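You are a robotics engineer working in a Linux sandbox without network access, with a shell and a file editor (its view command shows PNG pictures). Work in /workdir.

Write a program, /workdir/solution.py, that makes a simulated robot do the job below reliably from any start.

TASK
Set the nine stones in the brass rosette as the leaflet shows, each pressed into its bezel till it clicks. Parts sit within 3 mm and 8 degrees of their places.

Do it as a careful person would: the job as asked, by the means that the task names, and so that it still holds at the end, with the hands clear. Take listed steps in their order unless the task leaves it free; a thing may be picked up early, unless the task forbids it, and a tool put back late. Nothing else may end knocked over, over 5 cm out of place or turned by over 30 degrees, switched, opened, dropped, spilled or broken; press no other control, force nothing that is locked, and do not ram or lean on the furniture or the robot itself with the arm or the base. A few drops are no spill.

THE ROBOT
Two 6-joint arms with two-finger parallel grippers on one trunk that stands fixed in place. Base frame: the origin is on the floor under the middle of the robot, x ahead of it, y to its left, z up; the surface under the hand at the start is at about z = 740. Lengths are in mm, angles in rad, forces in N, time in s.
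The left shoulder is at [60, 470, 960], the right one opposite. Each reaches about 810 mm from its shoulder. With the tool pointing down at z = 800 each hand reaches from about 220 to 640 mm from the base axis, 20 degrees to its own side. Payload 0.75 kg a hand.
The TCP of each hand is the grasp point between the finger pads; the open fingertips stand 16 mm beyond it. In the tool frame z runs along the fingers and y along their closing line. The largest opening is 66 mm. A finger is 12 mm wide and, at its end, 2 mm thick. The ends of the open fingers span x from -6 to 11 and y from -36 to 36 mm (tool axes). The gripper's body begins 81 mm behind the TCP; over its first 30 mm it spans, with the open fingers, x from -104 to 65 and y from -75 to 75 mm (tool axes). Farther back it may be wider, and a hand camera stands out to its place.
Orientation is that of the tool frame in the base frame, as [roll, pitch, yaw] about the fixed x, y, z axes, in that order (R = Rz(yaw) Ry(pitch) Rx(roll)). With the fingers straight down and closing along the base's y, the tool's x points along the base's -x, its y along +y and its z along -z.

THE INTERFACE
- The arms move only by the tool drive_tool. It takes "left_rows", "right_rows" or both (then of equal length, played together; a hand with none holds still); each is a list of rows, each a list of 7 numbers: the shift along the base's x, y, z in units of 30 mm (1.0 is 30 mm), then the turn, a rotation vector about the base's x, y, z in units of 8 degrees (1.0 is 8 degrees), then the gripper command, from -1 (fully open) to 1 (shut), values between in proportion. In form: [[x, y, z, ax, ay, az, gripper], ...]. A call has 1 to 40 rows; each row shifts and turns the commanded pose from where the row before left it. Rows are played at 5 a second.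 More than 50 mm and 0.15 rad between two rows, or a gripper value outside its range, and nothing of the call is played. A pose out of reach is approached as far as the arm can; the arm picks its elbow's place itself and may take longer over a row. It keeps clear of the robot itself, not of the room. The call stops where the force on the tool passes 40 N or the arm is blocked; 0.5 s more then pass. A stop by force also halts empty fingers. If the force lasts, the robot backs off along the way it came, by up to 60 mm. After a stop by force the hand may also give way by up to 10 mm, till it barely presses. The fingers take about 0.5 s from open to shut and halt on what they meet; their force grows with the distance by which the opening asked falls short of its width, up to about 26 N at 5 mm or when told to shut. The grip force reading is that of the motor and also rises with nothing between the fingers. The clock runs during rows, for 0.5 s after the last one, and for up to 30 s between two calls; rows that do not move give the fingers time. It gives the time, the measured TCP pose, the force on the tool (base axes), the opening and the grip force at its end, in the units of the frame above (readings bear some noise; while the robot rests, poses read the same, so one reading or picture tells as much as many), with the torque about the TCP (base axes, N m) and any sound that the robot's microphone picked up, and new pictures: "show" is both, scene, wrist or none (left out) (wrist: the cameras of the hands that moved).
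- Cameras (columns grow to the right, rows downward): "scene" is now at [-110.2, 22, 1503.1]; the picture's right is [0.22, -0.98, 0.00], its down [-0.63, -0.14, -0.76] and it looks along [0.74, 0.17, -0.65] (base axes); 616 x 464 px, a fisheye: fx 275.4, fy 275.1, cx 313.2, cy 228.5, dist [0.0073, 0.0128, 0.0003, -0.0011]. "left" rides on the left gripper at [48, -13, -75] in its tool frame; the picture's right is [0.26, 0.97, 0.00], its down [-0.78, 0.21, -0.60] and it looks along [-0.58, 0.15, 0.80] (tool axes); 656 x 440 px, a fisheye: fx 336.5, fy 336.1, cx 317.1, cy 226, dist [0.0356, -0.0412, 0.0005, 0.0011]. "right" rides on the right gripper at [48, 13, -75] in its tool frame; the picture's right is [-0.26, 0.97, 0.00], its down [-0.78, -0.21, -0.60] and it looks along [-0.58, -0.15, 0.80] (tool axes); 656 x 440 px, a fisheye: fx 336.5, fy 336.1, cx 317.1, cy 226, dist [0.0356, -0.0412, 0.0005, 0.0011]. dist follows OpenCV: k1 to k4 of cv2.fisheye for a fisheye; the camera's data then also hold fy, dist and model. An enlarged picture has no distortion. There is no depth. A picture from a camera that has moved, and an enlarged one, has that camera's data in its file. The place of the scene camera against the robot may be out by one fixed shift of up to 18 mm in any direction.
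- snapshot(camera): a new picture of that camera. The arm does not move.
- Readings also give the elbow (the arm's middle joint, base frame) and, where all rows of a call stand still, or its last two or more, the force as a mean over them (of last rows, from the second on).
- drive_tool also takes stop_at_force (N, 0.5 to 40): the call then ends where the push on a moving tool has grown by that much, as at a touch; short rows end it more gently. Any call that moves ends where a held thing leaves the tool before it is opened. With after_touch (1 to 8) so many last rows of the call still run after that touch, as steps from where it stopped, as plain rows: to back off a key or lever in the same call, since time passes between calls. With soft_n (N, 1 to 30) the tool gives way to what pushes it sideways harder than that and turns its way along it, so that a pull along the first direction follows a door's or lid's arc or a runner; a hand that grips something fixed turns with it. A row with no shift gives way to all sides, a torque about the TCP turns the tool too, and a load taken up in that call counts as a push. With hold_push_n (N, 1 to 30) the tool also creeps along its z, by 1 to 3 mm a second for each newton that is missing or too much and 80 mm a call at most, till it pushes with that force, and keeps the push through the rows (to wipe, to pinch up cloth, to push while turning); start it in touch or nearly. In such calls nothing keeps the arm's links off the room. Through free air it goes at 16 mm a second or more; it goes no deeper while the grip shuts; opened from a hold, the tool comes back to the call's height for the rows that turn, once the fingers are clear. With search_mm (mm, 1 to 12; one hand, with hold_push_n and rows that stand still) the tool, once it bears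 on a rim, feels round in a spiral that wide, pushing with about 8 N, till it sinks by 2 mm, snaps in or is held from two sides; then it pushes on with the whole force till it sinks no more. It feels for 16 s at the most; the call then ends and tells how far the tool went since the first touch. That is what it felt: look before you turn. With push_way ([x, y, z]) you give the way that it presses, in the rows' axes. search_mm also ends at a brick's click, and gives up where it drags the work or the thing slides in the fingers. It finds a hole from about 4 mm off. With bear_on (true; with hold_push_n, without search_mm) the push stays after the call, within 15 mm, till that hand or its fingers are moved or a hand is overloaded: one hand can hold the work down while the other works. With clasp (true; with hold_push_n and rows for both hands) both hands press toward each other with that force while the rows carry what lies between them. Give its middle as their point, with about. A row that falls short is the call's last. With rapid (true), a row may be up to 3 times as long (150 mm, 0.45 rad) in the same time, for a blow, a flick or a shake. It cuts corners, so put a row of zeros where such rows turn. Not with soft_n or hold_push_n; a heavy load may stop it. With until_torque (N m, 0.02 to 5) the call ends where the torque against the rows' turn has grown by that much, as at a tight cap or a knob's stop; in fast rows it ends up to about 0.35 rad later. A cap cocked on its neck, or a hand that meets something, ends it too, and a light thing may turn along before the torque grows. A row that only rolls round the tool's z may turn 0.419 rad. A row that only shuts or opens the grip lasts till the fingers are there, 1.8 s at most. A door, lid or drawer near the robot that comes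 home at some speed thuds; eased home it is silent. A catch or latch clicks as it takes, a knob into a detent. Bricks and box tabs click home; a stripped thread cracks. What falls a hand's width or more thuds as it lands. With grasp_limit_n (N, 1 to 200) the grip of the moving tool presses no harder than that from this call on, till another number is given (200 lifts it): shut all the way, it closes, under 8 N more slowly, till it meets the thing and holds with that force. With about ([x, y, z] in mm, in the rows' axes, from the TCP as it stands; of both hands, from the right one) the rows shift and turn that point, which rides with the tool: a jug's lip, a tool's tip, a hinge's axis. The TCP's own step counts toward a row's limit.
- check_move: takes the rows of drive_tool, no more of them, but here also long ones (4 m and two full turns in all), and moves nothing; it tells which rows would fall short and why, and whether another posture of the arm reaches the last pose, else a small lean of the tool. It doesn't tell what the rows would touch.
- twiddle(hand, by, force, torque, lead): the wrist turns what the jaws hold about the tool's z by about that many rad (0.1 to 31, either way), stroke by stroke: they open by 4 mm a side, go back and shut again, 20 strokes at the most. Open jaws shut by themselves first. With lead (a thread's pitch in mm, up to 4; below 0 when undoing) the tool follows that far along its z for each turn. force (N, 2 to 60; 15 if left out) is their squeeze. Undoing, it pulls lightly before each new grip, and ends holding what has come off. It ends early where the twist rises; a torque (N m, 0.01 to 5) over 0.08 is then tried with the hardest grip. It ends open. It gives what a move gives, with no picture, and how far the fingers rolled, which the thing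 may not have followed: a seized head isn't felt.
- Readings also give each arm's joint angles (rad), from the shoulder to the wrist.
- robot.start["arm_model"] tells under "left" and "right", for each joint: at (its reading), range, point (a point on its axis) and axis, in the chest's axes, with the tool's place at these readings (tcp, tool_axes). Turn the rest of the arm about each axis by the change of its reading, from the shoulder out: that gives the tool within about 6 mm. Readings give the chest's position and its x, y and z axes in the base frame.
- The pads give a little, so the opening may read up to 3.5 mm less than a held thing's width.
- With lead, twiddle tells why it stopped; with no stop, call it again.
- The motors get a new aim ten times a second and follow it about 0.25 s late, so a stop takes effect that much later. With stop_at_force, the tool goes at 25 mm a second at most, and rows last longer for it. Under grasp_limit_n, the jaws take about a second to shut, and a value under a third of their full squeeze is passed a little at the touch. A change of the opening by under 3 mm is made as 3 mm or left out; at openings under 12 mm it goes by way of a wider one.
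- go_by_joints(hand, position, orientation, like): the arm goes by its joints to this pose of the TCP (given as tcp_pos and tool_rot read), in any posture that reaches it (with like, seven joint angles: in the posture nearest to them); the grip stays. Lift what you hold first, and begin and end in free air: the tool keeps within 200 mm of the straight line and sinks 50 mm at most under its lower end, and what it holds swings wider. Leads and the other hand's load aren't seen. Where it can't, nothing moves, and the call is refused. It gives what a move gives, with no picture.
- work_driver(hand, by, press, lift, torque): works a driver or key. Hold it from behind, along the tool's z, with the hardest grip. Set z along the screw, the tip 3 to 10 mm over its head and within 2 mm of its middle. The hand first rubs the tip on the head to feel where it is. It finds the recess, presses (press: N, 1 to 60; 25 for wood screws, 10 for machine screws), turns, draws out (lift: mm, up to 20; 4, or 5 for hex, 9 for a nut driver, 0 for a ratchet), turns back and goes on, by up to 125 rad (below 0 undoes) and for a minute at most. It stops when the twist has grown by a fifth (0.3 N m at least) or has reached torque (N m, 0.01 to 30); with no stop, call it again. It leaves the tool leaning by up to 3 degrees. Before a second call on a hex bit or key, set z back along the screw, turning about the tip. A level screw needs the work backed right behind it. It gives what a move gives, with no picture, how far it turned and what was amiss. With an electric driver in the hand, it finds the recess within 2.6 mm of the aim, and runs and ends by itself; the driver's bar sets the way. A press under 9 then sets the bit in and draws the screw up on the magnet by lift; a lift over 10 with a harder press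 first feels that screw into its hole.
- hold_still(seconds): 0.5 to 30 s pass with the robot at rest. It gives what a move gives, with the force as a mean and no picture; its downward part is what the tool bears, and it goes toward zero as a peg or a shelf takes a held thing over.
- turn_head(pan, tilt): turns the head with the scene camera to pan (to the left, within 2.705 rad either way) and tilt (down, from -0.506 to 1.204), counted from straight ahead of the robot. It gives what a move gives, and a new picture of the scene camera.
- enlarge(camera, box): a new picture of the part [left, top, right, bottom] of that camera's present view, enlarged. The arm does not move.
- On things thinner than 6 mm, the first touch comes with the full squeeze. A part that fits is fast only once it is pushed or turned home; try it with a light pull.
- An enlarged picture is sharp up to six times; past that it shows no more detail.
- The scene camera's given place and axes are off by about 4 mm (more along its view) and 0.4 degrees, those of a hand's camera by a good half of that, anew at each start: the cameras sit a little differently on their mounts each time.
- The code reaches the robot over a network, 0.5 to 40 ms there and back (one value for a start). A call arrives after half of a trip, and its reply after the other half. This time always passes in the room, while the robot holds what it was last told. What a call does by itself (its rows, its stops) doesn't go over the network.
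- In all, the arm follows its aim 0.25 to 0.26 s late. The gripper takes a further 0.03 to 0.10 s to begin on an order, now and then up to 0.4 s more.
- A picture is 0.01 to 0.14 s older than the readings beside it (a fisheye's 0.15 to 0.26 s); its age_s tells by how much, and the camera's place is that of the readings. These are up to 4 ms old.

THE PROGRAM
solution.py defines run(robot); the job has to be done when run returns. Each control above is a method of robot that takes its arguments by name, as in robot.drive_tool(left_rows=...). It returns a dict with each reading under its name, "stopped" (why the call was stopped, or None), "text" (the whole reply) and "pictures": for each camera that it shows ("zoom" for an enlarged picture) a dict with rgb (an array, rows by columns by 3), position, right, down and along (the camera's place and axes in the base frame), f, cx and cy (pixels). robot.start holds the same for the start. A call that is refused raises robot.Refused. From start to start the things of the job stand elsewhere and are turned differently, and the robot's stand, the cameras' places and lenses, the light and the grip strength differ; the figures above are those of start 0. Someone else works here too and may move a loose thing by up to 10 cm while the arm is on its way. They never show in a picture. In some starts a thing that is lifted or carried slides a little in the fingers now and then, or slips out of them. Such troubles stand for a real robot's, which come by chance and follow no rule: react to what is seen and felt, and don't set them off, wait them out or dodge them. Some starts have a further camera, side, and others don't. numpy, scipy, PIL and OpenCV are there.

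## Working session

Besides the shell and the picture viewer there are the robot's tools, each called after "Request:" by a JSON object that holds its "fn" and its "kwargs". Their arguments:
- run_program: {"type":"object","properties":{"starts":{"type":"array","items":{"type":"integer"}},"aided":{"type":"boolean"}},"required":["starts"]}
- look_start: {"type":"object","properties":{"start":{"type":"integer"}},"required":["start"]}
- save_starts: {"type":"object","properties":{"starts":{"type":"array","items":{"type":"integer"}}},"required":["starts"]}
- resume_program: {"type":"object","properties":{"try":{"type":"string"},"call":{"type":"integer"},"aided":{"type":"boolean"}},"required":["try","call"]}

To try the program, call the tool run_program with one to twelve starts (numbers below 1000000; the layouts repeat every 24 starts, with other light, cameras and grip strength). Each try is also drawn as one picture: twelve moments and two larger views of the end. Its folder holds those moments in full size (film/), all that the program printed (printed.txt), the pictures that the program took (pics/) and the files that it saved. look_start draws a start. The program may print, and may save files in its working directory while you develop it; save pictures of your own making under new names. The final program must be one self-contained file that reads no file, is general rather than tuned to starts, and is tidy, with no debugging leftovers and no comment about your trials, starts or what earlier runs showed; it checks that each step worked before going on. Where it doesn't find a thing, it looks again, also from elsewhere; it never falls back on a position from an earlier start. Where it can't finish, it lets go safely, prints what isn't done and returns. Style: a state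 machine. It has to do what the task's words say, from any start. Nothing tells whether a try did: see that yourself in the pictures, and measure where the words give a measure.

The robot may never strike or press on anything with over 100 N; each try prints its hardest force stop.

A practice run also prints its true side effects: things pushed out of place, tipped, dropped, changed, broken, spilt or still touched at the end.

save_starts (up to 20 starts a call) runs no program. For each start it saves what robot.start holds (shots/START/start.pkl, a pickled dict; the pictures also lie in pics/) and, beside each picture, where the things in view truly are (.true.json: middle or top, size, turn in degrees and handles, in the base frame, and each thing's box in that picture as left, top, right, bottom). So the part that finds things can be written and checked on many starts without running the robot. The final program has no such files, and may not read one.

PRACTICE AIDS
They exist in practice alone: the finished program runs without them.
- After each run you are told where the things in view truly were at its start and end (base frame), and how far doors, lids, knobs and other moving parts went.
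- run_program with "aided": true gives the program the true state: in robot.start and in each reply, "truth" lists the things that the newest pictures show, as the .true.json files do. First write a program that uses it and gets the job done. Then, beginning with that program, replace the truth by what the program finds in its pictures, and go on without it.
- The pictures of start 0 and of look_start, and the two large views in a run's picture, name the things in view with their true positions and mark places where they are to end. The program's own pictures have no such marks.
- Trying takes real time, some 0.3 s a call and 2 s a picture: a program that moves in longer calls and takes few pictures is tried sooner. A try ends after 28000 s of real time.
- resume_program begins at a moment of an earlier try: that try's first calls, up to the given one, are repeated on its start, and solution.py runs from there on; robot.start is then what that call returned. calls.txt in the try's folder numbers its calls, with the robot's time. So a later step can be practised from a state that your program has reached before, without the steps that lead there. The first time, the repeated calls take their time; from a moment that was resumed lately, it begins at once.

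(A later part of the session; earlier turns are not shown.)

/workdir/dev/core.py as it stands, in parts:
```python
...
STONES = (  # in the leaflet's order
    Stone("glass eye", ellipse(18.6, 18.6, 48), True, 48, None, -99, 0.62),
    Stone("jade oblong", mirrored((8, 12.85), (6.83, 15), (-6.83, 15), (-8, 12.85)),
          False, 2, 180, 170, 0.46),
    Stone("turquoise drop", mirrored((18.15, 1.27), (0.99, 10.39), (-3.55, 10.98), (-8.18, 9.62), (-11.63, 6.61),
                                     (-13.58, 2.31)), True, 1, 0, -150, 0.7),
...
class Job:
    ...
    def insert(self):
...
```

View /workdir/pics/show.png

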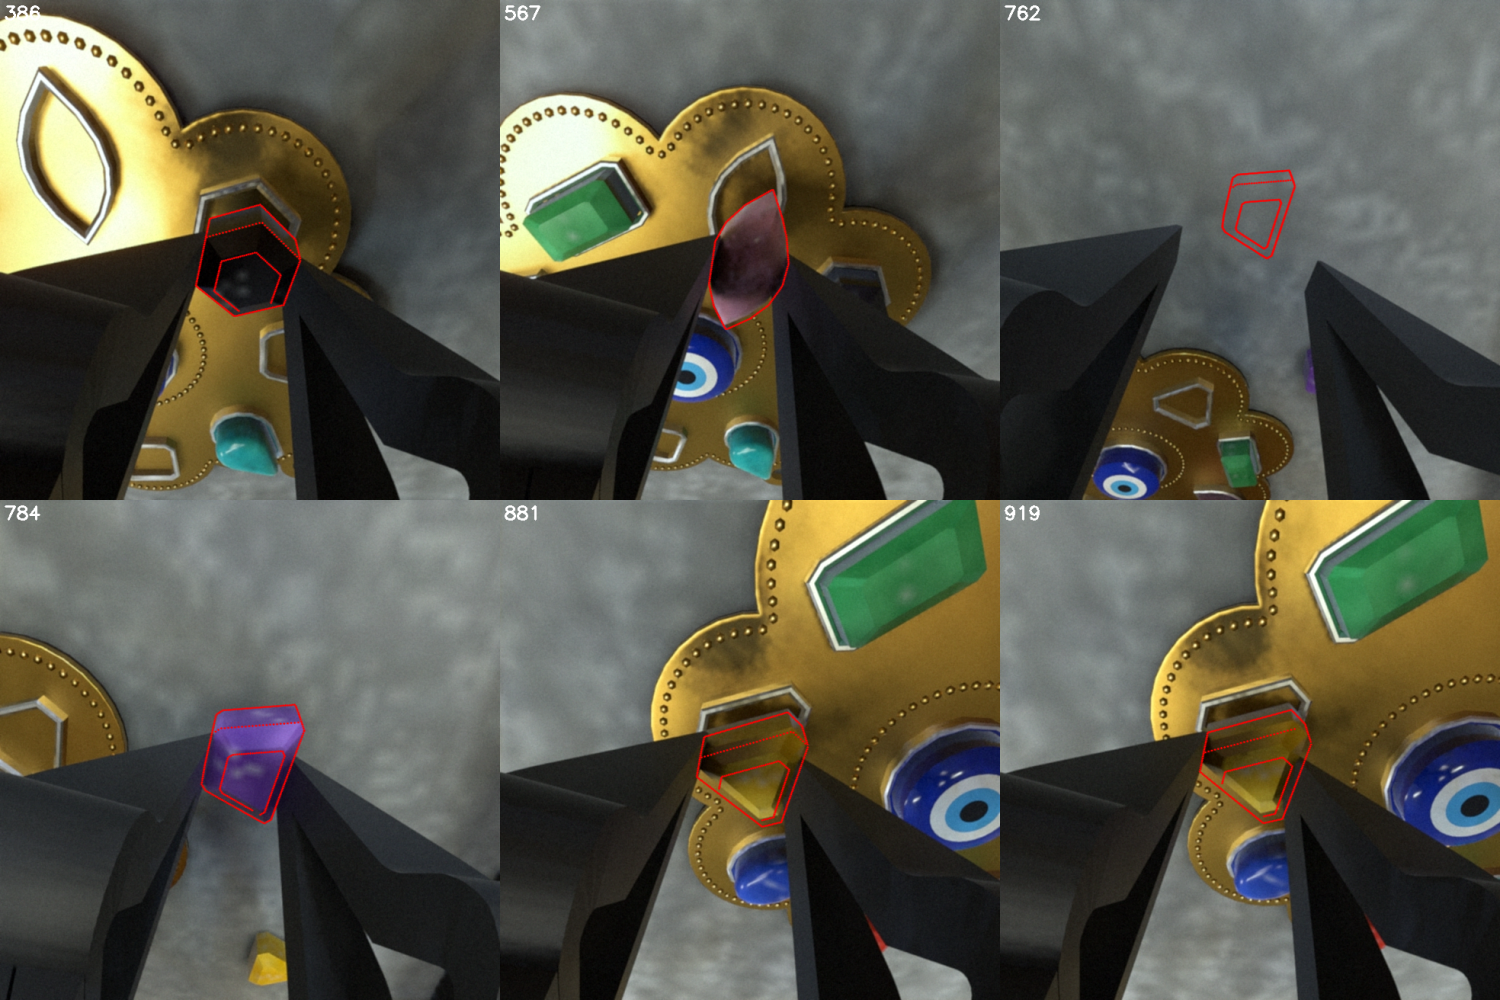

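View /workdir/runs/015_start3/film.png

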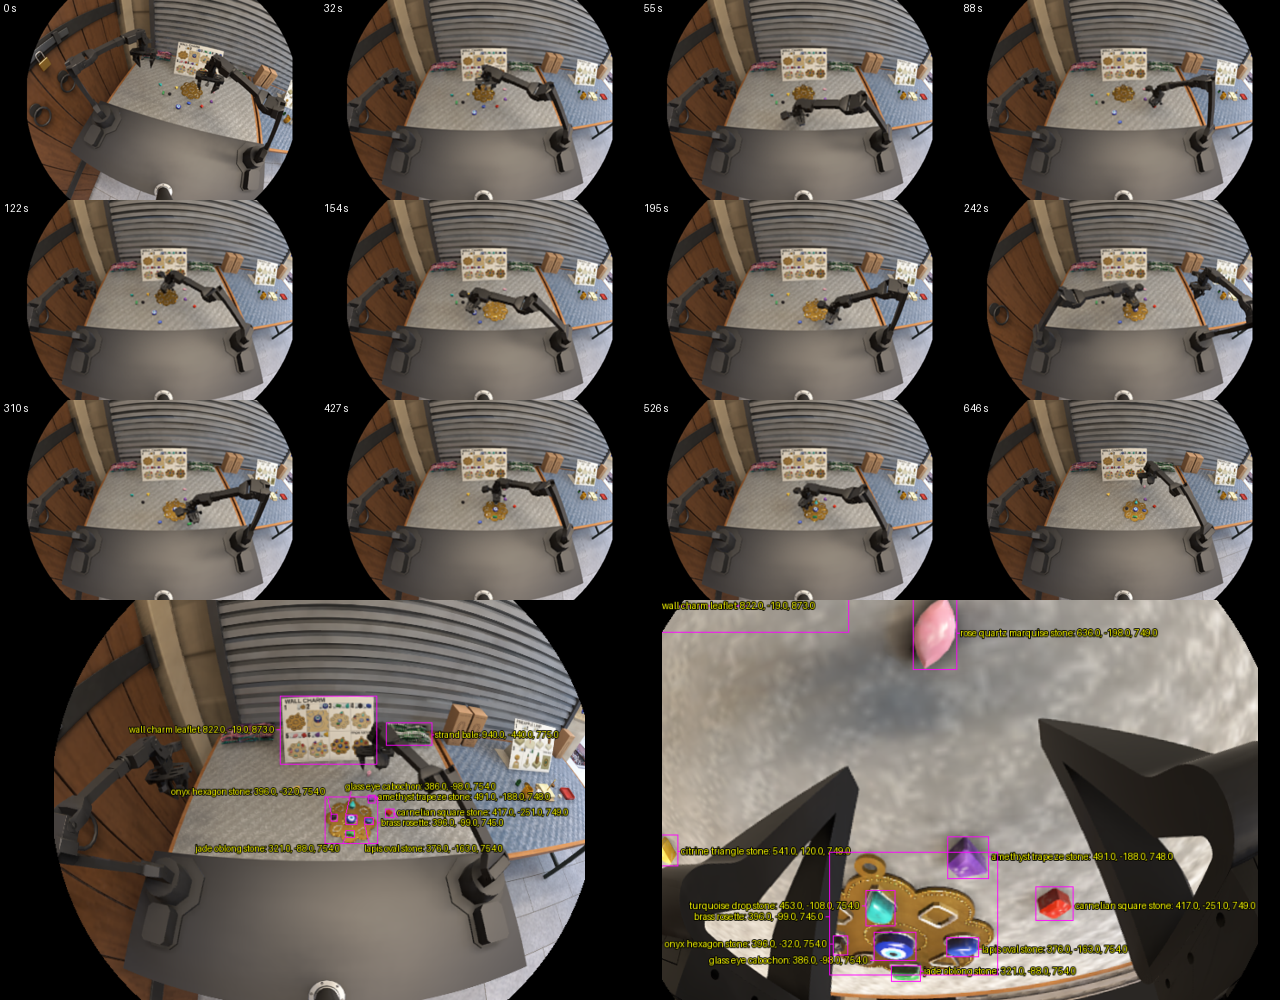

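```bash
cd /workdir; ls runs/015_start3/film runs/015_start3 | head -40; python3 - <<'E'
import sys; sys.path.insert(0,'dev')
from core import *
for s in STONES:
    r=np.array([g.risk for g in s.grips]); print(s.name, np.round(np.sort(r)[[0,3,7,11,15,23,35]],2), (r<r.min()+0.15).sum(), (r<0.35).sum())
    print('   ',' '.join('%d:%.2f'%(5*i,x) for i,x in enumerate(r[:36]) if x<0.45))
E
```

```text
runs/015_start3:
calls.txt
dbg.txt
film
film.png
log.pkl
pics
printed.txt
solution.py

runs/015_start3/film:
00_0s.png
01_32s.png
02_55s.png
03_88s.png
04_122s.png
05_154s.png
06_195s.png
07_242s.png
08_310s.png
09_427s.png
10_526s.png
11_646s.png
glass eye [0.08 0.08 0.08 0.08 0.08 0.08 0.08] 72 72
    0:0.08 5:0.08 10:0.08 15:0.08 20:0.08 25:0.08 30:0.08 35:0.08 40:0.08 45:0.08 50:0.08 55:0.08 60:0.08 65:0.08 70:0.08 75:0.08 80:0.08 85:0.08 90:0.08 95:0.08 100:0.08 105:0.08 110:0.08 115:0.08 120:0.08 125:0.08 130:0.08 135:0.08 140:0.08 145:0.08 150:0.08 155:0.08 160:0.08 165:0.08 170:0.08 175:0.08
jade oblong [0.03 0.06 0.13 0.19 0.21 0.32 0.47] 8 24
    0:0.06 5:0.32 10:0.42 15:0.30 20:0.19 25:0.12 30:0.21 35:0.39 90:0.03 145:0.40 150:0.21 155:0.13 160:0.19 165:0.30 170:0.42 175:0.32
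turquoise drop [0.04 0.04 0.06 0.08 0.1  0.11 0.18] 36 52
    0:0.10 5:0.08 10:0.06 15:0.04 20:0.11 25:0.10 30:0.14 35:0.30 40:0.32 65:0.38 70:0.35 75:0.28 80:0.18 85:0.11 90:0.06 95:0.11 100:0.18 105:0.28 110:0.35 115:0.38 140:0.32 145:0.29 150:0.14 155:0.10 160:0.11 165:0.04 170:0.06 175:0.08
onyx hexagon [0.05 0.05 0.1  0.11 0.19 0.19 0.28] 24 36
    0:0.11 5:0.19 10:0.28 25:0.35 30:0.05 35:0.35 50:0.28 55:0.19 60:0.10 65:0.19 70:0.28 85:0.35 90:0.05 95:0.35 110:0.28 115:0.19 120:0.11 125:0.19 130:0.28 145:0.35 150:0.05 155:0.35 170:0.28 175:0.19
lapis oval [0.04 0.04 0.11 0.16 0.19 0.19 0.28] 18 44
    0:0.09 5:0.04 10:0.16 15:0.38 20:0.30 25:0.27 45:0.31 50:0.43 65:0.28 70:0.19 75:0.19 80:0.28 85:0.19 90:0.11 95:0.19 100:0.28 105:0.19 110:0.19 115:0.28 130:0.43 135:0.31 155:0.27 160:0.30 165:0.38 170:0.16 175:0.04
rose quartz marquise [0.04 0.04 0.04 0.12 0.21 0.33 0.51] 12 24
    0:0.08 5:0.04 10:0.04 15:0.37 20:0.39 25:0.29 30:0.33 85:0.21 90:0.12 95:0.21 150:0.33 155:0.28 160:0.39 165:0.36 170:0.04 175:0.04
carnelian square [0.04 0.04 0.06 0.1  0.1  0.18 0.37] 24 32
    0:0.04 5:0.37 30:0.27 35:0.18 40:0.10 45:0.06 50:0.10 55:0.18 60:0.27 85:0.37 90:0.04 95:0.37 120:0.27 125:0.18 130:0.10 135:0.06 140:0.10 145:0.18 150:0.27 175:0.38
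amethyst trapeze [0.04 0.06 0.15 0.15 0.17 0.23 0.31] 18 42
    0:0.40 5:0.41 10:0.33 15:0.15 20:0.06 25:0.26 30:0.25 35:0.15 40:0.17 45:0.23 50:0.21 55:0.31 85:0.38 90:0.04 95:0.38 125:0.31 130:0.21 135:0.23 140:0.17 145:0.15 150:0.25 155:0.27 160:0.06 165:0.15 170:0.33 175:0.41
citrine triangle [0.05 0.05 0.14 0.14 0.21 0.22 0.24] 12 48
    0:0.14 5:0.23 10:0.40 15:0.39 20:0.34 25:0.22 30:0.05 35:0.21 40:0.34 45:0.39 50:0.40 55:0.23 60:0.14 65:0.24 70:0.39 75:0.39 80:0.34 85:0.21 90:0.05 95:0.22 100:0.34 105:0.41 110:0.41 115:0.23 120:0.14 125:0.23 130:0.39 135:0.40 140:0.33 145:0.20 150:0.05 155:0.22 160:0.34 165:0.41 170:0.39 175:0.23
```

```bash
cd /workdir; python3 dev/show.py 015_start2 977 997 999 849 777 690; grep -E "scene rosette|slide " runs/015_start[123]/dbg.txt | cut -c1-140;  grep -E "slid " runs/015_start3/dbg.txt
```

```text
runs/015_start1/dbg.txt:5 scene rosette 0.98 [507.2   27.83 752.94  -0.18  -0.04  -0.28]
runs/015_start1/dbg.txt:54 slide left lean 14.00 [405. 120.]
runs/015_start1/dbg.txt:111 scene rosette 0.98 [405.6  118.36 740.02  -0.    -0.    -3.49]
runs/015_start1/dbg.txt:547 scene rosette 0.98 [405.01 119.51 740.02  -0.    -0.    -3.41]
runs/015_start1/dbg.txt:991 scene rosette 0.99 [404.28 120.34 740.05   0.    -0.    -3.39]
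runs/015_start1/dbg.txt:991 slide left lean 8.00 [507.2   27.83]
runs/015_start1/dbg.txt:1018 scene rosette 0.98 [480.88  48.81 740.08   0.    -0.    -0.77]
runs/015_start1/dbg.txt:1018 slide left lean 8.00 [507.2   27.83]
runs/015_start1/dbg.txt:1050 scene rosette 0.97 [503.11  28.58 740.1    0.    -0.    -0.27]
runs/015_start1/dbg.txt:1050 slide left lean 8.00 [507.2   27.83]
runs/015_start1/dbg.txt:1084 slide left lean 8.00 [507.2   27.83]
runs/015_start2/dbg.txt:5 scene rosette 0.98 [507.06 -59.27 750.62  -0.31   0.25  -0.4 ]
runs/015_start2/dbg.txt:24 slide right lean 8.00 [ 420. -135.]
runs/015_start2/dbg.txt:59 scene rosette 0.98 [ 423.39 -134.12  740.04   -0.      0.     -5.22]
runs/015_start2/dbg.txt:797 scene rosette 0.99 [ 421.81 -135.82  740.07   -0.     -0.     -5.08]
runs/015_start2/dbg.txt:797 slide right lean 8.00 [507.06 -59.27]
runs/015_start2/dbg.txt:854 slide right lean 8.00 [507.06 -59.27]
runs/015_start2/dbg.txt:906 slide right lean 8.00 [507.06 -59.27]
runs/015_start2/dbg.txt:930 scene rosette 0.98 [505.41 -59.25 740.06   0.    -0.    -6.22]
runs/015_start2/dbg.txt:930 slide right lean 8.00 [507.06 -59.27]
runs/015_start2/dbg.txt:952 scene rosette 0.98 [506.45 -58.7  740.06   0.    -0.    -5.62]
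runs/015_start2/dbg.txt:952 slide right lean 8.00 [507.06 -59.27]
runs/015_start2/dbg.txt:973 slide right lean 8.00 [507.06 -59.27]
runs/015_start2/dbg.txt:995 scene rosette 0.98 [507.83 -59.64 740.06   0.    -0.    -5.63]
runs/015_start2/dbg.txt:995 slide right lean 8.00 [507.06 -59.27]
runs/015_start3/dbg.txt:5 scene rosette 0.98 [563.13 -12.87 744.55   0.26   0.13   0.27]
runs/015_start3/dbg.txt:84 slide right lean 25.00 [ 390. -105.]
runs/015_start3/dbg.txt:103 scene rosette 0.98 [528.88 -37.13 740.06   0.    -0.    -3.51]
runs/015_start3/dbg.txt:103 slide right lean 14.00 [ 390. -105.]
runs/015_start3/dbg.txt:126 scene rosette 0.98 [ 390.03 -100.39  740.11   -0.     -0.     -8.3 ]
96 slid [-3.61  3.31 -0.19] [ 9.06  7.53 -4.93] 44.00
116 slid [-5.13  2.63 -0.54] [ 8.82  6.97 -4.03] 43.60
117 slid [-4.01  2.41 -0.23] [ 7.84  5.22 -4.68] 43.10
118 slid [-1.44  0.77 -0.43] [ 7.19  4.66 -5.19] 43.10
119 slid [ 1.01 -0.34 -0.22] [ 6.41  4.38 -5.82] 43.10
120 slid [ 1.63 -1.51 -0.23] [ 5.45  4.26 -6.67] 43.10
121 slid [ 2.37 -1.44 -0.33] [ 5.32  4.26 -6.46] 43.10
```

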